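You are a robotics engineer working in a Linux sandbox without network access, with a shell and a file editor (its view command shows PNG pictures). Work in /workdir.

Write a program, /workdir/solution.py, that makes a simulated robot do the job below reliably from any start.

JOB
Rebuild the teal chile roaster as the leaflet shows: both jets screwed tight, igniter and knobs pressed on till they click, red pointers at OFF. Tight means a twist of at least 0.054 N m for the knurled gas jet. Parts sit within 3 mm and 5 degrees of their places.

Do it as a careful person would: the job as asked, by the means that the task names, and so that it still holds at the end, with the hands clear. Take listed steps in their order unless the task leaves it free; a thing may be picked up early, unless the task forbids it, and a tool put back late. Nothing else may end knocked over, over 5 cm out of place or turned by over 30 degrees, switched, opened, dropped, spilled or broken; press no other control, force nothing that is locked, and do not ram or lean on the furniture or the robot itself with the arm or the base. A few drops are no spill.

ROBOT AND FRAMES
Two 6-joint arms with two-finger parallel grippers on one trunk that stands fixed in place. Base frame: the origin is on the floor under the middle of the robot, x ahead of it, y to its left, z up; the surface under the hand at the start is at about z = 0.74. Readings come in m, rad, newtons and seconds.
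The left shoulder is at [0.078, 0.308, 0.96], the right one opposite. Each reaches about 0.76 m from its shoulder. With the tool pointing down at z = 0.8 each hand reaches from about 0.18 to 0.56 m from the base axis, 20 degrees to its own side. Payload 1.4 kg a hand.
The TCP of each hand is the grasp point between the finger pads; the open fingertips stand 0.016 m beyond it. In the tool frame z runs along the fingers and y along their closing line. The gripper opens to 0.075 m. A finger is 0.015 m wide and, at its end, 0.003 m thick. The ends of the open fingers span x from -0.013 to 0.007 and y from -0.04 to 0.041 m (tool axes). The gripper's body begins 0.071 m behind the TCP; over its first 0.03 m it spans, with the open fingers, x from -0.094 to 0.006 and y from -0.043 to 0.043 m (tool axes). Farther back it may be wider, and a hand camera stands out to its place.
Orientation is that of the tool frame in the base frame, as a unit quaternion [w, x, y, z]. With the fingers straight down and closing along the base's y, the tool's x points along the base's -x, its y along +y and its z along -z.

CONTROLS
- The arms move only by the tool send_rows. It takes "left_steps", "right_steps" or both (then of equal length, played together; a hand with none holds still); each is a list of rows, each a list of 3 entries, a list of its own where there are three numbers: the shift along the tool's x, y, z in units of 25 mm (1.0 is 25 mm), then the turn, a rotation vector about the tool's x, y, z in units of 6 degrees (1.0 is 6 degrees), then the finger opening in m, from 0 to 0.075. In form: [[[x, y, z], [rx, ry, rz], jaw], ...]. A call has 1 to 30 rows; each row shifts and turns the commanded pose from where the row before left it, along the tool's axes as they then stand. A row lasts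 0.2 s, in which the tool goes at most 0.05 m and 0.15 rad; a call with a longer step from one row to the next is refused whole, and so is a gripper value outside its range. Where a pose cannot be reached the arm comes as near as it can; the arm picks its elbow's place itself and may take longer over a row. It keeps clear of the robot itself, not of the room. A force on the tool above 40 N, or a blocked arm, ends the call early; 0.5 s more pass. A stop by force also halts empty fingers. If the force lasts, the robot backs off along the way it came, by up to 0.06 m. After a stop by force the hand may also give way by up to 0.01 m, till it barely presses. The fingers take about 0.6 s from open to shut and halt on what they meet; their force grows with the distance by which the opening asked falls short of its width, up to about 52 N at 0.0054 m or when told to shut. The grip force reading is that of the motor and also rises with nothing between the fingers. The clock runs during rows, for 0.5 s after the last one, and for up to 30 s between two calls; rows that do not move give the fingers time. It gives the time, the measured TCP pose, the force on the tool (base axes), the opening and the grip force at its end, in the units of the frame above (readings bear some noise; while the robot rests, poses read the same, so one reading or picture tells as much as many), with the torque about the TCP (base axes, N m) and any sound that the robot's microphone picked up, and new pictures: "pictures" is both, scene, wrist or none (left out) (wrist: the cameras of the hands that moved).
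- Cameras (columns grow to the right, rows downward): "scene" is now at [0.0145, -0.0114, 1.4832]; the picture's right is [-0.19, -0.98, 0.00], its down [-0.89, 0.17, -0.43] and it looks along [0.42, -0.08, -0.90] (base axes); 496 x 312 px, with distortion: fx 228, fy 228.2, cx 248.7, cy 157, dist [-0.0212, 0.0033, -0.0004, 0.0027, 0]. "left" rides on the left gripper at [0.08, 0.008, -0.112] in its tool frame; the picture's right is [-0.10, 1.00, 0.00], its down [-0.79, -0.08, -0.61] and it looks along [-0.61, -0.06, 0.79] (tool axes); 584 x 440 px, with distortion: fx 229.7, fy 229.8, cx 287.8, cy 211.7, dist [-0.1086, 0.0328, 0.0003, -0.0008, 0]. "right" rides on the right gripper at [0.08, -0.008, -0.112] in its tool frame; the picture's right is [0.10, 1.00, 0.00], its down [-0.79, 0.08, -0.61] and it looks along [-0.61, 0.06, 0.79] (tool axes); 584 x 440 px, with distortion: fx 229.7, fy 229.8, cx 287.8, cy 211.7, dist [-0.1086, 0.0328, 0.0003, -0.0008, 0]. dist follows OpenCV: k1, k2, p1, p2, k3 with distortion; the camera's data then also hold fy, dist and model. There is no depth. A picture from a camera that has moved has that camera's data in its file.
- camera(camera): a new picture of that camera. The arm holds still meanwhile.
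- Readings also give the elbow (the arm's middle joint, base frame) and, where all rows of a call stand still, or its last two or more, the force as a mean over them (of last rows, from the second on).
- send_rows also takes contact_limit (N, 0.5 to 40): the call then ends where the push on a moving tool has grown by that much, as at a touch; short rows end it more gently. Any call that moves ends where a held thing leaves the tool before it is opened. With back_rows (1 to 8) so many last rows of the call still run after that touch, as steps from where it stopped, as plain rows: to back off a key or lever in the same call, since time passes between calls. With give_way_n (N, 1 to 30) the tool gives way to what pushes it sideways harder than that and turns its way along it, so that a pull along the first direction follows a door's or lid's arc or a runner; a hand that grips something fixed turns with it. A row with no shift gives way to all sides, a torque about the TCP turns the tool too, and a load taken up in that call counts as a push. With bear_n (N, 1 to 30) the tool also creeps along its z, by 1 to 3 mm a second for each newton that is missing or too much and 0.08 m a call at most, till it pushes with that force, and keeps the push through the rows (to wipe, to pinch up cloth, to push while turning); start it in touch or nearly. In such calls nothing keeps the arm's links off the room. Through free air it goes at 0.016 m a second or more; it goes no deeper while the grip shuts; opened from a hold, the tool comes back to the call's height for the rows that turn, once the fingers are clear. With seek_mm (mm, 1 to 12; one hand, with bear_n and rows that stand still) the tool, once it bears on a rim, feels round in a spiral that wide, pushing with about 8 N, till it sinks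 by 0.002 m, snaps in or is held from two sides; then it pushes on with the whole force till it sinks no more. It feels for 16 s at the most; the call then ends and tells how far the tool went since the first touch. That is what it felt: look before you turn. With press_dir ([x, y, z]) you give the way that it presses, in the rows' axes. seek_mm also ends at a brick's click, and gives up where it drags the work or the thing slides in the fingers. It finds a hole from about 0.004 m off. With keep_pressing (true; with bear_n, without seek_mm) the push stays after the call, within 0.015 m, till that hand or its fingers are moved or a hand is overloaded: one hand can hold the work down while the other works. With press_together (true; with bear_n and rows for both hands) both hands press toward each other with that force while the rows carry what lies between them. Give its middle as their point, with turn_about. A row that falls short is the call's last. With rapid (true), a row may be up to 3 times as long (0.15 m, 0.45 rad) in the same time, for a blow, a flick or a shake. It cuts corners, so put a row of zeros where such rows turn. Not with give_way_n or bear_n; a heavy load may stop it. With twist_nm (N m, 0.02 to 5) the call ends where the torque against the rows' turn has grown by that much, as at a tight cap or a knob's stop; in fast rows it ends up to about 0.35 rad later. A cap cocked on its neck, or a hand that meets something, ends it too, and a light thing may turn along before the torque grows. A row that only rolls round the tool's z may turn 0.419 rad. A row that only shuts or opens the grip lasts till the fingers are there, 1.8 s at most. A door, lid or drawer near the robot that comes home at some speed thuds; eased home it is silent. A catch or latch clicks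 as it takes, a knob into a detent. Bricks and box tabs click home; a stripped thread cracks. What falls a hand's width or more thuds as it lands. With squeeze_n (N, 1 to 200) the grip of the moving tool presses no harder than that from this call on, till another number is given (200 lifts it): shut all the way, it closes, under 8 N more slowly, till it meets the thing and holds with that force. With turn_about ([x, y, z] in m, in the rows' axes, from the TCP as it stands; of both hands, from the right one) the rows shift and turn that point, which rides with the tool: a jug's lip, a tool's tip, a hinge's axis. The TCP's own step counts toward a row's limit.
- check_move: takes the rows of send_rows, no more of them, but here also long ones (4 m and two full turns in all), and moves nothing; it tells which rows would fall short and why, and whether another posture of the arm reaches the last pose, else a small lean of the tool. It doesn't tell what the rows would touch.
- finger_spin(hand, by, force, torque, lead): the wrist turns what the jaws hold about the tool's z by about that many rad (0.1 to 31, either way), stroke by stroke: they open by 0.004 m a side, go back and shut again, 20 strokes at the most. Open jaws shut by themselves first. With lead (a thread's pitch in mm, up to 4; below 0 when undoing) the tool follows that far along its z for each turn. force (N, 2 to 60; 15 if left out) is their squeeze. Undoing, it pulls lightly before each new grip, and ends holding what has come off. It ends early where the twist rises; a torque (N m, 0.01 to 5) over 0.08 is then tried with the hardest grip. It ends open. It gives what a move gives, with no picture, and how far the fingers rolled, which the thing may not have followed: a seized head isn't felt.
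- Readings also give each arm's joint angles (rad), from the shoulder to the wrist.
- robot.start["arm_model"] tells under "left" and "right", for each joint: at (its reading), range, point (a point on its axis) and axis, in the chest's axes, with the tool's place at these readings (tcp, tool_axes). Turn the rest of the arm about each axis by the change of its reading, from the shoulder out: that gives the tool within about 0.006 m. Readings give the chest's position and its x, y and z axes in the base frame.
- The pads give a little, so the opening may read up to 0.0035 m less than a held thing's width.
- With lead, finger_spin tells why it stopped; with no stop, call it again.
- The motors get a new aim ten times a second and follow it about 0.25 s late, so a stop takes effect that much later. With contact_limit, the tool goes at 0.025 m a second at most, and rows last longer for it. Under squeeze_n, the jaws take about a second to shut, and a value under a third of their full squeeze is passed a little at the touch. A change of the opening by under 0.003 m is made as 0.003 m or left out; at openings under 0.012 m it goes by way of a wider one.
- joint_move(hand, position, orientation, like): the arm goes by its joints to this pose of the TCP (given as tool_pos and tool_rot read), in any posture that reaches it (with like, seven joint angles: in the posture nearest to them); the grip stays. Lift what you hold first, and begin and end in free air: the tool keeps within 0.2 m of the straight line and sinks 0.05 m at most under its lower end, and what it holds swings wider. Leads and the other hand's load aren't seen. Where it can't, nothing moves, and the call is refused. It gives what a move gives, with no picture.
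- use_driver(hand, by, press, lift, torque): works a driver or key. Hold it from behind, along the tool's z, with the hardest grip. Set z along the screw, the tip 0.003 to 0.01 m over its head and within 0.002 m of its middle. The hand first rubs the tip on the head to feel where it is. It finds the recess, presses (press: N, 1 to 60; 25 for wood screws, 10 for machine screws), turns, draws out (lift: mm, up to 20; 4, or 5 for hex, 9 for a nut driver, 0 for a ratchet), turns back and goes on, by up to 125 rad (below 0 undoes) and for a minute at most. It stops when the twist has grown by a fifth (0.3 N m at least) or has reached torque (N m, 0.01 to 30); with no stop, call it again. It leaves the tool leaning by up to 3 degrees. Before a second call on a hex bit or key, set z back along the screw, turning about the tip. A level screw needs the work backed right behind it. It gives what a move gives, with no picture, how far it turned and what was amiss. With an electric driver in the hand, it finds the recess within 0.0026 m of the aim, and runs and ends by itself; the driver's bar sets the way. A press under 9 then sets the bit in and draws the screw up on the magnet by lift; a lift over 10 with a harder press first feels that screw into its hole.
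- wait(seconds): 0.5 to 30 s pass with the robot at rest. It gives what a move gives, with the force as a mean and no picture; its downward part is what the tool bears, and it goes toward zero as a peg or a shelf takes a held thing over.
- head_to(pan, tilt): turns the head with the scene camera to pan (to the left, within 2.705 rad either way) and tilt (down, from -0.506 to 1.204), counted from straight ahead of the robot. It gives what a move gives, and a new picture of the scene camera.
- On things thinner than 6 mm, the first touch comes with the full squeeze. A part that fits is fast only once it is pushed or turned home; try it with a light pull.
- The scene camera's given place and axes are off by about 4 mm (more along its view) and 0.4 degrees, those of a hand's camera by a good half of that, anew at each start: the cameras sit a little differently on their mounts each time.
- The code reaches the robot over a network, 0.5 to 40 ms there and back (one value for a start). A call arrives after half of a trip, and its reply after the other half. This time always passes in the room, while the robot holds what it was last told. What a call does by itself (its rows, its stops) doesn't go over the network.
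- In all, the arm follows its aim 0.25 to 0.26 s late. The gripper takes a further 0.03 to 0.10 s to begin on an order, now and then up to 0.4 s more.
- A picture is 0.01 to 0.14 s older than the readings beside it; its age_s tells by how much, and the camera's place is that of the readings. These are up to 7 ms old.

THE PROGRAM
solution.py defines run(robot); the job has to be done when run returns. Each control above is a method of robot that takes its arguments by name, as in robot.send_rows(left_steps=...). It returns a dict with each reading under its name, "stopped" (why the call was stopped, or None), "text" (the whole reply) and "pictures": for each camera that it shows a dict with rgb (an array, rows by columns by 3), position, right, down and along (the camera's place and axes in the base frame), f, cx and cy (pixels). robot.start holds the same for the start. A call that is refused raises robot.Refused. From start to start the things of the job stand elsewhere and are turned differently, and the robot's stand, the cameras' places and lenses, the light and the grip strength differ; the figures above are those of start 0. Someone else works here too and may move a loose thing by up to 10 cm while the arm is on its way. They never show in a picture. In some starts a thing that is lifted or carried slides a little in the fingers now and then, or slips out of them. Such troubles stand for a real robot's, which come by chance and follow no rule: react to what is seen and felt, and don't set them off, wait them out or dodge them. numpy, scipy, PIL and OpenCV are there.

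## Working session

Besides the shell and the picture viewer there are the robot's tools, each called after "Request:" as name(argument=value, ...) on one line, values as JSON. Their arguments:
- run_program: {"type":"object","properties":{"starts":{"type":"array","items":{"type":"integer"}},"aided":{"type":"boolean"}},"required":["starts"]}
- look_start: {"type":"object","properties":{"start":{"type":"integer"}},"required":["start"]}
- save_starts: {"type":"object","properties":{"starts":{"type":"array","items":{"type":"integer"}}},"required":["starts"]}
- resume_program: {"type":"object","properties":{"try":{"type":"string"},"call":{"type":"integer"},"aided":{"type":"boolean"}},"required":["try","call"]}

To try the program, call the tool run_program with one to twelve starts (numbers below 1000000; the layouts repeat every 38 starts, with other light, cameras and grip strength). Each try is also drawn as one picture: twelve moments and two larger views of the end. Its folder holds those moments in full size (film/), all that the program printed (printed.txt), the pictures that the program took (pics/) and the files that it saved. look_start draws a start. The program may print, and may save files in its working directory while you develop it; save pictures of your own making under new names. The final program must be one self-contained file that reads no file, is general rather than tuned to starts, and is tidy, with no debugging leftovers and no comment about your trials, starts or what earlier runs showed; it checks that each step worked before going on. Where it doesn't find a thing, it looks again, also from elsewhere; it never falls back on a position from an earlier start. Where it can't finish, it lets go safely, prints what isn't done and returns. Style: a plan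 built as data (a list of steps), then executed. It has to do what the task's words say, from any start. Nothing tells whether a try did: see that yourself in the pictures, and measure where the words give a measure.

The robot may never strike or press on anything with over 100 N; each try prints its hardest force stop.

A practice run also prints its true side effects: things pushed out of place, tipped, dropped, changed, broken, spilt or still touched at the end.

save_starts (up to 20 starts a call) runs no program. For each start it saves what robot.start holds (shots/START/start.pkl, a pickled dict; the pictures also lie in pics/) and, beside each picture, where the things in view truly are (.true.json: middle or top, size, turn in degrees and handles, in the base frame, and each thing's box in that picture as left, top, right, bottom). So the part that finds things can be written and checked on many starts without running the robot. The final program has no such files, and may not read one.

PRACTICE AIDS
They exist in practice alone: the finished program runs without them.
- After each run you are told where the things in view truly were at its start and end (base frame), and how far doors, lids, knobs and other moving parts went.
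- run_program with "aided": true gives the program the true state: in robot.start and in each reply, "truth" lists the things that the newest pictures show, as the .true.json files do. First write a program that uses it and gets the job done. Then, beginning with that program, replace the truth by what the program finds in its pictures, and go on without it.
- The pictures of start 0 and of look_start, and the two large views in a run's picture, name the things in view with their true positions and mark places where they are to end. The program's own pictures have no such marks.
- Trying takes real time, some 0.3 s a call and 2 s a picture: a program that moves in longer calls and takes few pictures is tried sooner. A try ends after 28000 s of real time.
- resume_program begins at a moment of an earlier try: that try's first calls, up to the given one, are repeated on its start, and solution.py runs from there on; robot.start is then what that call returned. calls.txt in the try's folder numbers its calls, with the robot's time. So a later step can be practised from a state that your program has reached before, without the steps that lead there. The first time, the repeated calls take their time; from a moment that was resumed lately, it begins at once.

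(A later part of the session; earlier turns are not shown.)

```bash
cd /workdir; cat src/84_skills.py
```

```text
# --------------------------------------------------------- moving the parts

# Where to try around a seat, in units of its play, along and across the camera's view.
HOPS = [(0, 0), (1.2, 0), (-1.2, 0), (0.6, 1), (-0.6, -1), (0.6, -1), (-0.6, 1),
        (0, 0), (2.4, 0), (-2.4, 0), (1.8, 1), (-1.8, -1), (1.8, -1), (-1.8, 1), (0, 2), (0, -2)]


def clear_height(grip, grasp, top):
    """By how much the fingers have to rise from a grasp to be clear of what they straddle."""
    return top + 9 - carry(grasp, hand_points(grip.opening)[0])[:, 2].min()


def top_of(kind, pose):
    return carry(pose, kind.surface)[:, 2].max()


def hover(bench, arm, grip, pose):
    """Bring the open hand to rest at a pose above a grasp, and take a picture."""
    arm.jaw = grip.opening
    bench.move(arm, pose)
    arm.settle(pose, tries=1)
    return bench.shoot(arm)


def reach_down(arm, grasp, height):
    """Bring the open hand down to a grasp from that height."""
    if norm((drawn_back(grasp, height) - arm.pose)[:2, 3]) > 2:
        arm.settle(drawn_back(grasp, height), 1.5, 2, PADS[:3, 3])
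    arm.line(grasp)
    arm.settle(grasp, 0.8, 3, PADS[:3, 3])
    note("reached", twist(arm.pose, grasp))
    if arm.pose[2, 3] > grasp[2, 3] + 4:
        arm.failures.append(grasp)
        raise Trouble("something is in the fingers' way")


def close_on(arm, grip, grasp, height):
    """Go down to a grasp and take hold. Gives the pose of the still open hand."""
    reach_down(arm, grasp, height)
    reached = arm.pose
    arm.grip(0, squeeze_n=grip.squeeze)
    note("gripped", arm.width, grip.width, twist(arm.pose, grasp))
    if not grip.fits(arm.width):
        arm.failures.append(grasp)
        raise Trouble("the fingers did not close on the part")
    return reached


def let_go(arm, grip, height):
    arm.relax()
    arm.grip(grip.opening)
    arm.load = None
    arm.line(drawn_back(arm.pose, height))


def approach(bench, arm, part, grip, grasp):
    """Measure a part anew from above a grasp on it. Gives the hand's pose for it and the height."""
    planned = part.pose @ grasp
    height = clear_height(grip, planned, top_of(part.kind, part.pose))
    pose = bench.remeasure(arm, hover(bench, arm, grip, drawn_back(planned, height)), part).pose @ grasp
    moved = twist(pose, planned)
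    if part not in bench.loose or norm(moved[:3]) > 12 or norm(moved[3:]) > 0.25:
        raise Trouble(f"the {part.kind.name} is not where it was")
    return pose, height


def pick(bench, route):
    arm, part, grip = route.arm, route.part, route.grip
    grasp, height = approach(bench, arm, part, grip, route.grasp)
    bench.forget(part)
    reached = close_on(arm, grip, grasp, height)
    # The fingers square the part up between them, but not along their faces.
    offset = twist(inv(reached @ PADS) @ grasp @ PADS, np.eye(4)) * (1, 0, 1, 0, 1, 0)
    arm.load, arm.hold, arm.weight = part, grip, part.kind.weight
    arm.held = PADS @ nudge(np.eye(4), offset) @ inv(route.grasp @ PADS)
    arm.line(raised(arm.pose, part.kind.lift + 10))


def rake(bench, part):
    """Roll a lying part out into the open, with one fingertip behind it and the other ahead."""
    cost, arm, start, pull = plan_rake(bench, part)
    note("rake", cost, start, pull)
    if cost > 2 * HOPELESS:
        bench.forget(part)
        raise Trouble(f"no finger gets behind the {part.kind.name}")
    start, height = approach(bench, arm, part, RAKE, inv(part.pose) @ start)
    reach_down(arm, start, height)
    arm.line(pull @ start, 4)
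    arm.settle(pull @ start, tries=1)
    part.pose = pull @ part.pose
    arm.line(raised(arm.pose, height + 10))
    bench.remeasure(arm, bench.shoot(arm), part)


def fetch(bench, step):
    """Take up the part for a step that is easiest to bring to its seat, or first set it free."""
    route = min((Route(bench, part, step) for part in bench.search(step.kind)),
                key=lambda route: route.cost)
    note("route", route.cost, route.arm.side, route.part.pose, route.part.pose @ route.grasp)
    if route.cost > CRAMPED and tilt_of(route.part.pose) > 80 and step.kind in (JET, IGNITER):
        rake(bench, route.part)
    elif route.cost < HOPELESS:
        pick(bench, route)
    else:
        bench.forget(route.part)
        raise Trouble(f"the {step.kind.name} lies where no hand can take it")


def swings(arm):
    """Poses in the tool frame to which a load that is held far from its middle may have swung."""
    if arm.load.kind is SUPPORT:
        return [pivoted(arm.held, angle) for angle in range(-48, 49, 6)]
    if arm.load.kind in (LARGE_RING, LARGE_COVER):
        axis = np.cross(arm.pose[2, :3], (arm.held - PADS)[:3, 3])
        return [pivoted(arm.held, angle, axis / norm(axis)) for angle in (-10, -5, 5, 10, 15, 20)]
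    return []


def fit_load(arm, shot, slides, turns, reaches):
    """Fit the part in a hand to a picture. It may have moved between the pads by about so much."""
    def fit(held, start=None):
        lever = np.eye(6)
        lever[:3, 3:] = np.cross(np.eye(3), (held - PADS)[:3, 3]).T
        lever = np.kron(np.eye(2), arm.pose[:3, :3]) @ lever * np.r_[slides, np.radians(turns)]
        return fit_edges(shot, kind, arm.pose @ held, lever @ lever.T, reaches, start)

    kind, before = arm.load.kind, arm.held
    best = best_nearby(lambda start: fit(before, start), arm.pose @ before)
    if best.score < 0.55 and (starts := swings(arm)):
        swung = max(map(fit, starts), key=lambda fit: fit.score)
        best = swung if swung.score > best.score + 0.1 else best
    note("load " + kind.name, shot, kind, best, twist(inv(arm.pose) @ best.pose, arm.held))
    if best.score > 0.4:
        arm.held = inv(arm.pose) @ best.pose
    if norm(twist(arm.held, before)[3:]) > 0.2:
        raise Trouble(f"the {kind.name} has turned in the fingers")


def watch_load(bench, arm, distance, *fitting):
    """Fit an arm's load to a picture that the other hand takes from the side, if it can."""
    watcher, load = bench.other(arm), arm.pose @ arm.held
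    face = load[:3, 1] if arm.load.kind is SUPPORT else np.array([0, 0.4, 0])
    face = face * np.sign(face @ (0.3, arm.sign, 0))
    with suppress(Unseen):
        shot = bench.look(watcher, load[:3, 3], distance, face + (0.2, 0, -0.9))
        bench.park(watcher)
        if shot.landmarks:
            fit_load(arm, shot, *fitting)


def measure_load(bench, arm):
    """Fit the part in the hand. Its own camera sees a support edge on, and little of the screen."""
    shot, kind = bench.shoot(arm), arm.load.kind
    if not arm.hold.fits(arm.width):
        raise Trouble(f"the {kind.name} is no longer in the hand")
    if kind is SUPPORT:
        watch_load(bench, arm, 240, (3, 0.1, 3), (0.1, 3, 0.1), (6, 4, 3, 2, 2))
    else:
        fit_load(arm, shot, (2, 0.7, 1.2), (1.5, 3, 2), (9, 6, 4, 3, 2, 2))
    if kind is SCREEN and (arm.pose @ arm.held - arm.pose)[1, 3] * arm.sign < -50:
        watch_load(bench, arm, 270, (3, 3, 3), (3, 3, 2), (12, 9, 6, 4, 3, 2, 2))
    return shot


def take_aim(bench, arm, pose, aside):
    """Bring the load to a pose, measuring it so far to the side of there. Gives a picture from there."""
    spot = min((pose @ at(0, y, 0) for y in (aside, -aside)), key=arm.strain)
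    bench.move(arm, spot)
    arm.settle(spot, tries=1)
    shot = measure_load(bench, arm)
    if aside:
        arm.settle(pose, tries=1)
        return bench.shoot(arm)
    return shot


def lower(arm, pose):
    """Shake the load down while it sinks, and lean on it a little. Gives the height where it stays."""
    def height():
        return (arm.pose @ arm.held - pose @ arm.held)[2, 3]

    for push, low in ((0, 2), (2.5, 0)):
        before = np.inf
        while low < height() < before - 1.5:
            before = height()
            arm.shake(arm.aim(raised(pose, max(0, before - 5)), (0, 0, -push)), 0.6)
        arm.weight = 0.0
    return height()


def seek(bench, arm, station):
    """Lower the load to a pose and, while it rests too high, to others around. Tells whether it went in."""
    def hand(height=0.0):
        return at(*shift, height) @ bench.roaster @ place @ inv(arm.held)

    kind, place, depths, shift = arm.load.kind, inv(bench.roaster) @ station, [], (0, 0)
    on_roaster = place[2, 3] > -20
    for hop in HOPS[:8] if kind.steady else HOPS:
        arm.weight = kind.weight
        if depths:
            arm.line(hand(kind.lift + 6))
        if hop == (0, 0):
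            shift = (0, 0)
            shot = take_aim(bench, arm, hand(kind.lift + 8), kind.aside * on_roaster)
        if on_roaster and ROASTER not in shot.landmarks and not bench.surveyed:
            raise Unseen("the roaster is not where it was")
        ahead = (bench.roaster @ place - shot.pose)[:2, 3]
        shift = kind.play * np.array([ahead, ahead[::-1] * (-1, 1)]).T @ hop / norm(ahead)
        arm.settle(hand(kind.lift), 0.5, 4, arm.held[:3, 3])
        note("poised", bench, arm, place, shift)
        if kind is SCREEN:
            arm.settle(hand(), 0.5, 4, arm.held[:3, 3])    # nothing guides it, so it is steered all the way
            note("lowered", bench, arm, place, 0.0)
            return True
        depths.append(lower(arm, hand()))
        note("lowered", bench, arm, place, depths[-1])
        if depths[-1] < (max(0.55 * kind.rim, max(depths) - 0.7 * kind.rim) if on_roaster else 6):
            return True
    arm.failures.append(hand())
    return False


def set_down(bench, arm):
    part = arm.load
    part.pose = arm.pose @ arm.held
    let_go(arm, arm.hold, clear_height(arm.hold, arm.pose, top_of(part.kind, part.pose)))
    bench.loose.append(part)
    return part


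def put_back(bench):
    """Set the part in the hand down where it was taken."""
    seek(bench, bench.carrier, bench.carrier.load.pose)
    part = set_down(bench, bench.carrier)
    part.pose = bench.rest(part.kind, part.pose)[0]


def sits_right(step, pose, room):
    off, turn = (pose - step.seat)[:3, 3], wrap(yaw_of(inv(step.seat) @ pose), step.kind.symmetry)
    note("confirm", off, tilt_of(pose), turn)
    return (norm(off[:2]) < room and abs(off[2]) < max(3, 0.4 * step.kind.rim) and tilt_of(pose) < step.kind.lean
            and (abs(turn) < 4.2 or step.kind.symmetry == ROUND))


def confirm(bench, arm, step, part):
    """Look whether a part sits on its seat, if in doubt from more sides, and book it so."""
    # At first the part is asked to sit well inside the 3 mm, since this measure has its own error.
    room = min(3.0, 2.2 + 0.25 * bench.rejected.count(step))
    guess, poses = inv(bench.roaster) @ part.pose, []
    for directions in ((RIGHTWARD, LEFTWARD), (FORWARD, DOWNWARD)):
        if (pose := bench.inspect(arm, step.kind, guess, directions)) is not None:
            poses.append(pose)
            mean = nudge(pose, twist(poses[0], pose) / 2)
            part.pose = bench.roaster @ mean
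            if sits_right(step, mean, room):
                bench.loose.remove(part)
                return bench.fitted.append(step)
    if not poses:
        bench.forget(part)
    bench.rejected.append(step)
    raise Trouble(f"the {step.kind.name} does not sit right")


def deliver(bench, step):
    """Bring the part in the hand to its seat, or to where a hand can take it better."""
    arm, part = bench.carrier, bench.carrier.load
    route = Route(bench, part, step)
    note("station", route.cost, route.final, route.station)
    if route.cost > 2 * HOPELESS:
        return put_back(bench)
    if not seek(bench, arm, route.station) and not part.kind.steady:
        if part.pose[2, 3] < ROASTER.level - 20:
            put_back(bench)
        raise Trouble(f"the {part.kind.name} does not go into its seat")
    set_down(bench, arm)
    if route.final:
        confirm(bench, arm, step, part)
    else:
        part.pose = bench.rest(part.kind, part.pose)[0]


# ----------------------------------------------------- fastening the parts

SWING = 109.0    # degrees that the wrist rolls to either side


def take_seated(bench, arm, grip, grasp, top):
    """Take hold of something on the roaster, by a grasp and below a top in the roaster's frame."""
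    height = clear_height(grip, grasp, top)
    shot = hover(bench, arm, grip, raised(bench.roaster @ grasp, height))
    if ROASTER not in shot.landmarks and not bench.surveyed:
        raise Unseen("the roaster is not where it was")
    close_on(arm, grip, bench.roaster @ grasp, height)
    return height


def screw(bench, step):
    """Screw a jet down in strokes of the wrist, until it holds against three fresh grips running."""
    def grasp(yaw):
        point = carry(bench.roaster @ step.seat, (0, 0, max(0.5, 3 - turned / 360)))
        return pinch(point, arm.heading(point) + yaw)

    def roll(start, angle):
        """Turn clockwise. Gives the twist in N m, as the motor and the joint's lag tell it."""
        arm.play([arm.aim(grasp(yaw)) for yaw in np.linspace(start, start - angle, angle // 8 + 2)[1:]])
        lag = (arm.command - arm.bias - arm.q)[5]
        return (arm.reply[arm.side + "_torque"][2] + lag * STIFFNESS[5] / 1000) / 2

    def regrip(yaw):
        """Open, roll back if the wrist is near its limit, and close again."""
        arm.relax()
        arm.grip(grip.opening)
        if yaw < 31 - SWING:
            arm.follow([arm.aim(grasp(back)) for back in np.linspace(yaw, SWING, 20)], 46)
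            yaw = SWING
        arm.settle(grasp(yaw), 1.2, 2)
        arm.grip(0, squeeze_n=grip.squeeze)
        if not grip.fits(arm.width):
            raise Trouble("the fingers did not close on the jet")
        return yaw

    grip, turned, holds, last_hold = Grip(None, 13.7, 23, 30), 0, 0, 0
    arm = bench.nearer_arm(carry(bench.roaster, step.seat[:3, 3]))
    take_seated(bench, arm, grip, inv(bench.roaster) @ grasp(-20), top_of(JET, step.seat))
    arm.grip(grip.opening)
    idle, yaw = np.mean([roll(start, 20) for start in (-20, -40, -60)]), -80
    while holds < 3:
        if turned > 1700:
            raise Trouble("the jet does not get tight")
        if yaw < 31 - SWING or (holds and last_hold == turned):
            yaw = regrip(yaw)
        angle = 31 if 45 < turned < 1000 and not holds else 8
        effort = roll(yaw, angle) - idle
        yaw, turned = yaw - angle, turned + angle
        if effort > 0.1:
            holds, last_hold = holds + 1, turned
        elif turned > last_hold + 32:
            holds = 0
        note("screw", turned, effort, idle, arm.width, twist(arm.pose, grasp(yaw)))
    let_go(arm, grip, 25)


def press(bench, step):
    """Push a part home, harder and harder until it clicks."""
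    grip, relief = step.kind.grips[-1], bench.relief(without=step)
    grasps = (step.seat @ step.kind.turns[:, None] @ grip.poses).reshape(-1, 4, 4)
    costs = np.array([hand_costs(arm, bench.roaster @ grasps, grip.opening, relief)
                      + np.minimum(arm.strain(arm.overshoot(bench.roaster @ grasps, (0, 0, -28))), 100)
                      for arm in bench.arms])
    side, best = np.unravel_index(costs.argmin(), costs.shape)
    arm = bench.arms[side]
    note("press", costs.min(), arm.side, bench.roaster @ grasps[best])
    height = take_seated(bench, arm, grip, grasps[best], top_of(step.kind, step.seat))
    pose, clicks = arm.pose, arm.clicks
    for force in range(8, 37, 4):
        arm.follow([arm.aim(pose, (0, 0, -force))], 15)
        arm.play([arm.command] * 2)
        note("push", force, twist(arm.pose, pose), arm.clicks - clicks)
        if arm.clicks > clicks:
            return let_go(arm, grip, height)
    raise Trouble(f"the {step.kind.name} does not click")


# ------------------------------------------------------ sliding the roaster

STRETCH = 12.0    # by so much the arm gives before the roaster follows


def drag(arm, shift):
    """Pull what the hand holds along the table, building up the force that it takes."""
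    goal, force = frame(shift) @ arm.pose, 9.0
    for _ in range(14):
        left = (goal - arm.pose)[:3, 3] * (1, 1, 0)
        if left @ shift < 8 * norm(shift):
            break
        way = left / norm(left)
        pose = frame(-way * max(0, norm(left) - 20)) @ goal
        with suppress(Blocked):
            arm.follow([arm.aim(pose, way * force + (0, 0, 6))], 15)
        force = np.clip(force + 0.15 * (pose - arm.pose)[:3, 3] @ way, 0, 17)
    note("drag", arm.pose, twist(arm.pose, goal), force, arm.width)


def towing_grasp(bench, arm):
    """A grasp on a fitting on the roaster's middle line, within reach and with room for the pull."""
    point, yaw, grip = min([((*SOCKET, 1.0), -45 * arm.sign, Grip(None, 18.8, 33)),
                            ((42.6, 0, 0.5), wrap(yaw_of(bench.roaster), 180) - 90 * arm.sign, Grip(None, 4.8, 19))],
                           key=lambda hold: abs(carry(bench.roaster, hold[0])[0] - 480))
    grasps = pinches(carry(bench.roaster, point), [yaw], range(0, 50, 3))
    cost = arm.strain(grasps) + arm.strain(raised(grasps, 20)) + 0.5 * tilt_of(grasps)
    if cost.min() == np.inf:
        raise Trouble("the roaster is out of reach")
    return grip, inv(bench.roaster) @ grasps[cost.argmin()]


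def bring_roaster(bench):
    """Slide the roaster straight in, to where upright hands can work on it."""
    arm = bench.nearer_arm(bench.roaster[:3, 3])
    lane = carry(bench.roaster, (-32, 0, 0))[1]
    goal = 345 if abs(yaw_of(bench.roaster)) < 90 else 320
    for _ in range(6):
        if bench.roaster[0, 3] < goal + 18:
            return
        grip, grasp = towing_grasp(bench, arm)
        take_seated(bench, arm, grip, grasp, 9)
        start = arm.pose
        try:
            drag(arm, np.array([max(-100, goal - bench.roaster[0, 3]) - STRETCH,
                                np.clip(lane - start[1, 3], -10, 10), 0]))
            arm.relax()
        finally:
            bench.calibration.put(ROASTER, frame((arm.pose - start)[:3, 3]) @ bench.roaster, 6, 3)
        let_go(arm, grip, 35)
        if ROASTER not in bench.shoot(arm).landmarks:
            bench.survey_roaster(arm)
    raise Trouble("the roaster does not come within reach")
```

```bash
cd /workdir; cat src/82_route.py src/90_plan.py src/95_run.py src/54_parts.py
```

```text
# ----------------------------------------------------- planning the grasps

EXTRA_MOVE = 25.0    # the cost of setting a part down once more
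CRAMPED, HOPELESS = 80.0, 200.0


def hand_costs(arm, poses, opening, relief):
    """What it costs to bring the open hand down to each of these poses."""
    lean = np.degrees(np.arccos(np.clip(-poses[..., 2, 2], -1, 1)))
    gaze = np.degrees(np.arccos(np.clip(poses[..., 2, :3] @ (0.54, 0, -0.84), -1, 1)))
    cost = (arm.strain(poses) + 0.5 * np.minimum(arm.strain(drawn_back(poses, 25)), 100)
            + 0.15 * lean + 0.3 * np.maximum(0, gaze - 80))
    for pose in arm.failures:
        cost += np.interp(norm(carry(poses, HAND_CORNERS) - carry(pose, HAND_CORNERS)).max(-1), (20, 45), (30, 0))
    near = (cost < np.inf) & (lean < 74)
    tips, rest = hand_points(opening)
    for points, margin, room, price in ((tips, 1, 1.5, 100), (tips, 2, 0, 2), (tips, 4, 0, 0.5),
                                        (rest, 4, 3, 30), (rest, 9, 15, 0.5)):
        lack = np.maximum(0, room - relief.clearance(poses[near], points, margin))
        cost[near] += price * np.minimum(lack, 10)
    return np.where(near, cost, np.inf)


class Route:
    """The cheapest way of a part to its seat, if need be with a new grasp on the way."""

    def __init__(self, bench, part, step):
        self.part, self.kind, self.arm = part, part.kind, bench.carrier
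        self.relief = bench.relief(without=part)
        self.ways = list(itertools.product(bench.arms, self.kind.grips))
        self.stations = [bench.roaster @ step.seat]
        self.solve()
        if self.cost > EXTRA_MOVE + 10:
            self.stations += self.spare_seats(bench) + self.spare_places(bench)
            self.solve()

    def spare_seats(self, bench):
        others = [other.pose for other in bench.loose if other is not self.part]
        return [seat @ at(0, 0, 0, turn) for seat in bench.free_seats(self.kind)
                if all(norm((seat - pose)[:3, 3]) > 20 for pose in others)
                for turn in self.kind.spare_turns]

    def spare_places(self, bench):
        """Poses on bare table near the robot."""
        radius, rest = self.kind.radius, self.kind.rest_like(self.part.pose)
        places = grid((380, 0), (160, 420), 20).reshape(-1, 3) + (0, 0, TABLE)
        places = places[(self.relief.height(places, radius + 25) == TABLE) & (places[:, 0] > 180 + radius)]
        if len(places) == 0 or rest is None:
            return []
        crowding = sum(self.relief.height(places, radius + more) > TABLE for more in (50, 80))
        merit = -abs(places[:, 0] - 300) - abs(abs(places[:, 1]) - 200) / 2 - 60 * crowding
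        return [frame(places[k]) @ attitude for k in best_apart(places, merit, 120, 5)
                for attitude in headings(rest, self.kind.symmetry, 30)]

    def costs(self, arm, grip, pose, grasps, relief):
        """Rows for the part's equal turns, and columns for the grasps."""
        return grip.risk + hand_costs(arm, pose @ self.kind.turns[:, None] @ grasps, grip.opening, relief)

    def solve(self):
        """Find what it costs to go on from each station, and from that the best next move."""
        tables = [np.array([self.costs(arm, grip, station, grip.poses, self.relief).min(0)
                            for station in self.stations]) for arm, grip in self.ways]
        onward = np.r_[0, np.full(len(self.stations) - 1, np.inf)]
        for _ in range(4):
            after = [(1.5 * table + onward[:, None]).min(0) for table in tables]
            again = np.min([(table + then).min(1) for table, then in zip(tables, after)], 0)
            onward = np.minimum(onward, again + EXTRA_MOVE)
        if self.arm and self.arm.load:
            self.choose_station(onward)
        else:
            self.choose_grasp(after)

    def choose_grasp(self, after):
        options = []
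        for (arm, grip), then in zip(self.ways, after):
            cost = self.costs(arm, grip, self.part.pose, grip.poses, self.relief) + then
            turn, grasp = np.unravel_index(cost.argmin(), cost.shape)
            options.append((cost.min(), arm, grip, self.kind.turns[turn] @ grip.poses[grasp]))
        self.cost, self.arm, self.grip, self.grasp = min(options, key=lambda option: option[0])

    def choose_station(self, onward):
        """Where to set the part down as it now sits in the hand, and at which of its equal turns."""
        cost = np.array([self.costs(self.arm, self.arm.hold, station, inv(self.arm.held)[None], self.relief)
                         for station in self.stations])[..., 0] * 1.5 + onward[:, None]
        station, turn = np.unravel_index(cost.argmin(), cost.shape)
        self.cost, self.final = cost.min(), station == 0
        self.station = self.stations[station] @ self.kind.turns[turn]


RAKE = Grip(np.array([at(-gap, 0, 7) @ frame(w=(0, np.radians(tilt), 0)) @ pinch((9, 0, 0), yaw, lean)
                      for gap in (3, 5, 7) for tilt in (0, 10) for yaw in (90, 270) for lean in (-15, 0, 15, 30)]),
            0, 18)


def plan_rake(bench, part):
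    """Cost, arm, first pose and pull of the best way to roll a lying part to where it can be taken."""
    kind, relief, options = part.kind, bench.relief(without=part), []
    middle = carry(part.pose, kind.shape[0].core().mean(0))
    ground = at(*middle[:2], middle[2] - kind.radius, yaw_of(part.pose @ inv(ALONG_X)))
    for arm, heading in itertools.product(bench.arms, (60, 75, 90, 105, 120, 240, 255, 270, 285, 300)):
        way = (ground @ at(0, 0, 0, heading))[:3, 0]
        starts = np.vstack([ground @ at(x, 0, 0, heading) @ RAKE.poses for x in (-6, 0, 6)])
        lead = np.tile(carry(RAKE.poses, PADS[:3, 3][None])[:, 0, 0], 3)
        first = hand_costs(arm, starts, RAKE.opening, relief) + 3 * lead + 0.1 * abs(heading % 180 - 90)
        worst = 0
        for length in (8, 13, 20, 30, 42) if first.min() < 2 * HOPELESS else ():
            pull = frame(length * way)
            worst = np.maximum(worst, hand_costs(arm, pull @ starts, RAKE.opening, relief))
            cost = first + worst + min(
                hand_costs(arm, pull @ part.pose @ grip.poses, grip.opening, relief).min() for grip in kind.grips)
            options.append((cost.min() - 0.1 * length, arm, starts[cost.argmin()], pull))
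    return min(options, key=lambda option: option[0], default=(np.inf, None, None, None))


# ---------------------------------------------------------------- the plan

@dataclass(eq=False)
class Step:
    name: str
    kind: Kind
    seat: np.ndarray
    fasten: object = None


def slot(angle):
    return at(0, 0, 0, angle) @ at(101.65, 0, 1, 180)


PLAN = [
    Step("screw in the left gas jet", JET, at(*STUDS[0], 3), screw),
    Step("screw in the right gas jet", JET, at(*STUDS[1], 3), screw),
    Step("press in the igniter", IGNITER, at(*SOCKET, 2), press),
    Step("set the burner body over the jets", BURNER, at(0, 0, 0)),
    Step("set on the large flame ring", LARGE_RING, at(0, 0, 24)),
    Step("set on the large flame cover", LARGE_COVER, at(0, 0, 32)),
    Step("set on the small flame ring", SMALL_RING, at(0, 0, 36)),
    Step("set on the small flame cover", SMALL_COVER, at(0, 0, 44)),
    Step("put in the back left pan support", SUPPORT, slot(45)),
    Step("put in the back right pan support", SUPPORT, slot(315)),
    Step("put in the front left pan support", SUPPORT, slot(135)),
    Step("put in the front right pan support", SUPPORT, slot(225)),
    Step("press on the left knob", KNOB, at(*STEMS[0], 3), press),
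    Step("press on the right knob", KNOB, at(*STEMS[1], 3), press),
    Step("lay the screen on the supports", SCREEN, at(0, 0, 70.5, -90)),
]


# ---------------------------------------------------------- doing the plan

PATIENCE = 10    # troubles that one piece of work may meet


def get_bearings(bench):
    bench.find_landmarks()
    for arm in bench.arms:
        bench.place_lens(arm)
        bench.survey_roaster(arm)


def seat_part(bench, step):
    for _ in range(12):
        (deliver if bench.carrier else fetch)(bench, step)
        if step in bench.fitted:
            return
    raise Trouble(f"the {step.kind.name} does not get nearer to its seat")


def recover(bench, trouble):
    """After a trouble: stop pushing, see what the hands still hold, and lift them clear."""
    for arm in bench.arms:
        arm.bias = np.zeros(6)
        if arm.pose[2, 3] > 930 and not arm.load:
            continue
        arm.relax()
        if arm.load and not arm.hold.fits(arm.width):
            bench.last_place[arm.load.kind], arm.load = arm.pose[:3, 3], None
        arm.weight = arm.load.kind.weight if arm.load else 0.0
        if not arm.load and arm.jaw == 0:
            arm.grip(arm.width + 12)
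        arm.line((raised if arm.load else drawn_back)(arm.pose, 30))
    if isinstance(trouble, Unseen):
        arm = bench.carrier or bench.nearer_arm(bench.roaster[:3, 3])
        try:
            bench.survey_roaster(arm)
        except Unseen:
            bench.survey_roaster(bench.other(arm))


def persist(bench, work, *arguments):
    """Do a piece of work, and after a trouble go on with it from where things then stand."""
    trouble = None
    for _ in range(PATIENCE):
        try:
            if trouble:
                recover(bench, trouble)
            return work(bench, *arguments)
        except (Trouble, bench.robot.Refused) as error:
            note("TROUBLE", str(error))
            trouble = error
    raise Trouble(str(trouble))


def stand_back(bench):
    """Put back what a hand still holds, and take both hands out of the way."""
    if bench.carrier:
        put_back(bench)
    for arm in bench.arms:
        bench.park(arm)


def run(robot):
    bench, todo = Bench(robot), list(PLAN)
    try:
        for work in (get_bearings, bring_roaster, Bench.survey_parts):
            persist(bench, work)
        for step in PLAN:
            persist(bench, seat_part, step)
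            if step.fasten:
                persist(bench, step.fasten, step)
            todo.remove(step)
    except Trouble as trouble:
        print(f"Stopped, because {trouble}. Not done:", *(step.name for step in todo), sep="\n- ")
    try:
        persist(bench, stand_back)
    except Trouble as trouble:
        print(f"The hands are not out of the way, because {trouble}.")
# --------------------------------------------------------------- the parts
# A part's frame has its origin under its middle, as it sits on the roaster.

ROUND = 15    # a round part is taken to look the same after every turn of so many degrees
LEANS = range(-20, 56, 5)
CLEAR = {BLACK: 0.3, RED: 0.1, WOOD: 0.22}    # the contrast at which a mark is taken to be seen


@dataclass(eq=False)
class Grip:
    poses: np.ndarray    # of the hand, in the part's frame
    width: float
    opening: int
    squeeze: int = 200
    risk: float = 0.0    # what it costs on top, if the hold is poor

    def fits(self, width):
        return abs(width - self.width) < 3.5


def pinches(point, yaws=(0,), leans=LEANS):
    return np.array([pinch(point, yaw, lean) for yaw in yaws for lean in leans])


def table_pinches(rest, places, yaws, leans, gap=1.7):
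    """Grasps on a part that lies so, with the fingertips just off the table."""
    return inv(rest) @ np.vstack([pinches((x, y, gap), yaws, leans) for x, y in places])


def plate(corners):
    """A black piece that stands in the x-z plane."""
    return Hull(BLACK, [(x, y, z) for x, z in corners for y in (-3.65, 3.65)])


def lying(radius, middle):
    return at(-middle, 0, radius) @ ALONG_X


def headings(rest, period, step):
    """The distinct attitudes of a part that rests so and, upright, has this symmetry."""
    return [at(0, 0, 0, yaw) @ rest for yaw in range(0, period if abs(rest[2, 2]) > 0.9 else 360, step)]


@dataclass(eq=False)
class Kind(Model):
    name: str
    shape: list
    grips: list
    lift: float                 # so far above its seat, it is clear of it
    count: int = 1
    weight: float = 0.0         # N
    symmetry: int = ROUND
    marks: int = 0              # so many of its last solids tell how it is turned
    play: float = 2.0           # so far off its seat, it still goes in
    rim: float = 5.0            # so far above its seat it rests if it does not
    steady: bool = False        # whether it stays put if it is let go up there
    aside: float = 0.0          # so far beside its seat, it stands out against what is behind it
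    enough: float = 1.2         # how much outline and colour together prove it to be there
    rests: tuple = (np.eye(4),)    # the ways in which it lies on flat ground
    homes: tuple = ()           # its places in the stand
    spare_turns: tuple = ()     # turns at which a seat can hold it between two grasps

    def __post_init__(self):
        super().__init__(self.name, self.shape)
        self.turns = np.array([at(0, 0, 0, yaw) for yaw in range(0, 360, self.symmetry)])
        self.surface = points_on(self.shape, 6)
        self.radius = int(norm(self.surface[:, :2]).max())
        self.lean = 2.5 + 150 / norm(self.surface).max()    # so aslant it may seem on its seat

    def best_turn(self, shot, pose):
        """The pose turned about the part's own axis to where its marks stand out, and whether they do."""
        poses = pose @ np.array([at(0, 0, 0, yaw) for yaw in np.arange(-0.5, 0.5, 1 / 180) * self.symmetry])
        contrast = np.zeros(len(poses))
        for mark in self.shape[len(self.shape) - self.marks:]:
            inside, around = (shot.sample(shot.bands, shot.project(carry(poses, points)))[..., mark.colour]
                              for points in (mark.core(), halo(mark)))
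            contrast += np.maximum(0, inside.mean(1) - np.percentile(around, 80, axis=1)) / CLEAR[mark.colour]
        return (poses[contrast.argmax()], True) if contrast.max() > 1 else (pose, not self.marks)

    def rest_like(self, pose):
        """The way of lying that this pose comes close to, if any."""
        return next((rest for rest in self.rests if rest[2, :3] @ pose[2, :3] > 0.87), None)

    def in_view(self, shot, pose, pixels=0):
        """Whether a picture shows most of the part, and at least so large."""
        points = carry(pose, self.surface)
        return (norm(pose[:3, 3] - shot.eye) < 420 and np.ptp(shot.project(points), axis=0).max() > pixels
                and shot.sees(points, self.shape).mean() > 0.62)


@dataclass(eq=False)
class Part:
    kind: Kind
    pose: np.ndarray


UPRIGHT, ROLLED, FALLEN = np.eye(4), lying(7.3, 6), lying(6, 19)
FLAT = [at(0, 38 * sign, 3.65) @ frame(w=(sign * np.pi / 2, 0, 0)) for sign in (1, -1)]
JET = Kind(
    "gas jet", [Tube(BRASS, 7.6, 0, 11.8), cone(BRASS, (7.4, 11.8), (2, 15.4)), Tube(BLACK, 3, -0.1, 0)],
    [Grip(pinches((0, 0, 3.5)), 13.7, 25, 25),
     Grip(table_pinches(ROLLED, [(0, 0)], (0, 180), range(-30, 56, 5), 3.5), 13.7, 25, 25, risk=20)],
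    lift=9, count=2, play=1.5, enough=1.1, rests=[UPRIGHT, ROLLED],
    homes=[at(x, 110, 22) for x in (-23, 23)])
IGNITER = Kind(
    "igniter", [Tube(WHITE, 6.3, 10, 29), Tube(WHITE, 2.9, 29, 31.5), Tube(BRASS, 2.7, 0, 10)],
    [Grip(table_pinches(FALLEN, [(-3, y) for y in (-2, 0, 2)], (75, 90, 105, 255, 270, 285), (0, 20, 40)),
          31.5, 42, 25),
     Grip(table_pinches(FALLEN, [(x, 0) for x in (-5, 0, 6)], (0, 180), range(-30, 56, 5)), 10.6, 19, 40),
     Grip(pinches((0, 0, 14), leans=range(-45, 56, 5)), 10.6, 26, 40)],
    lift=12, play=1.5, rim=7, aside=24, rests=[UPRIGHT, FALLEN], homes=[at(0, 60, 13)])
BURNER = Kind(
    "burner body", [Tube(METAL, 56.6, 18, 24), Tube(METAL, 49.9, 0, 18), Tube(METAL, 35, 24, 28, 31),
                    Tube(METAL, 14.5, 24, 37), Tube(METAL, 9.5, 37, 43),
                    *(Tube(BLACK, 3.1, 24, 24.3, pose=at(0, y, 0)) for y in (22, -22))],
    [Grip(pinches((0, 0, 26), range(0, 180, 10)), 28.6, 44),
     Grip(pinches((0, 0, 38.5), range(0, 180, 10), range(60, 80, 4)), 18.5, 36)],
    lift=20, weight=2.3, symmetry=180, marks=2, steady=True)
LARGE_RING = Kind(
    "large flame ring", [Tube(BRASS, 56.6, -0.5, 13.5, 37.2)],
    [Grip(pinches((0, 46.6, 5.5), (0, 180)), 19.2, 34)], lift=10, weight=4.0, steady=True)
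LARGE_COVER = Kind(
    "large flame cover", [Tube(BLACK, 60, 7.6, 9.8, 30), Tube(BLACK, 35, 0, 7.6, 32)],
    [Grip(pinches((0, 45, 3), (0, 180)), 30.2, 44)], lift=10, weight=2.5, steady=True)
SMALL_RING = Kind(
    "small flame ring", [Tube(BRASS, 19.1, 0.4, 15.1, 12.3)],
    [Grip(pinches((0, 0, 4)), 35.8, 46)], lift=12, weight=0.8, rim=6, steady=True)
SMALL_COVER = Kind(
    "small flame cover", [Tube(BLACK, 22, 8, 12.6), Tube(BLACK, 9.5, 0, 8)],
    [Grip(pinches((0, 0, 3)), 42.6, 56)], lift=11, weight=0.8, rim=6, steady=True, aside=85)
SUPPORT = Kind(
    "pan support", [plate([(-11.5, 0), (11.5, 0), (11.5, 69.5), (-11.5, 69.5)]),
                    plate([(11.5, 48), (20.5, 58), (20.5, 69.5), (11.5, 69.5)]),
                    plate([(20.5, 58), (50, 64), (50, 69.5), (20.5, 69.5)]),
                    plate([(-11.5, 69.5), (-4, 69.5), (-4, 77), (-11.5, 77)])],
    [Grip(pinches((0, 0, 24), leans=range(-30, 46, 5)), 7.6, 24),
     Grip(np.vstack([table_pinches(rest, [(0, 0)], (90, 270), range(-30, 56, 5)) for rest in FLAT]),
          23, 36, risk=20)],
    lift=20, count=4, weight=0.6, symmetry=360, play=1.8, rim=16, rests=FLAT,
    homes=[at(0, y, 6) for y in (11, -29, -69, -109)], spare_turns=(0, 180))
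KNOB = Kind(
    "gas knob", [Tube(WHITE, 19.8, 0, 13.5), box(WHITE, (-17.7, 17.7), (-5.5, 5.5), (13.5, 27.5)),
                 box(RED, (2.5, 15.5), (-1.5, 1.5), (27.5, 27.8))],
    [Grip(pinches((0, 0, 4), range(0, 360, 15)), 38.6, 54), Grip(pinches((0, 0, 16), (0, 180)), 10.9, 28)],
    lift=18, count=2, weight=0.3, symmetry=360, marks=1, rim=14)
SCREEN = Kind(
    "roasting screen", [Tube(METAL, 101.6, 2.5, 4.1, 93.5), Tube(METAL, 99, 0.8, 6, 96.6),
                        Tube(WOOD, 9.7, 113.5, 171, pose=at(0, 0, 26.2) @ ALONG_X)],
    # Its handle is pinched from end to end, so that it cannot swing down between the pads.
    [Grip(np.array([hand_pose((141, 0, 26), yaw, lean) @ at(-10.5, 0, -5)
                    for yaw in (90, 270) for lean in range(-10, 56, 5)]), 61.4, 75)],
    lift=9, weight=2.3, symmetry=360, marks=1, enough=1.42, spare_turns=(90, 180, 270))
KINDS = (SCREEN, LARGE_COVER, LARGE_RING, BURNER, SUPPORT, SMALL_COVER, KNOB, SMALL_RING, IGNITER, JET)
```

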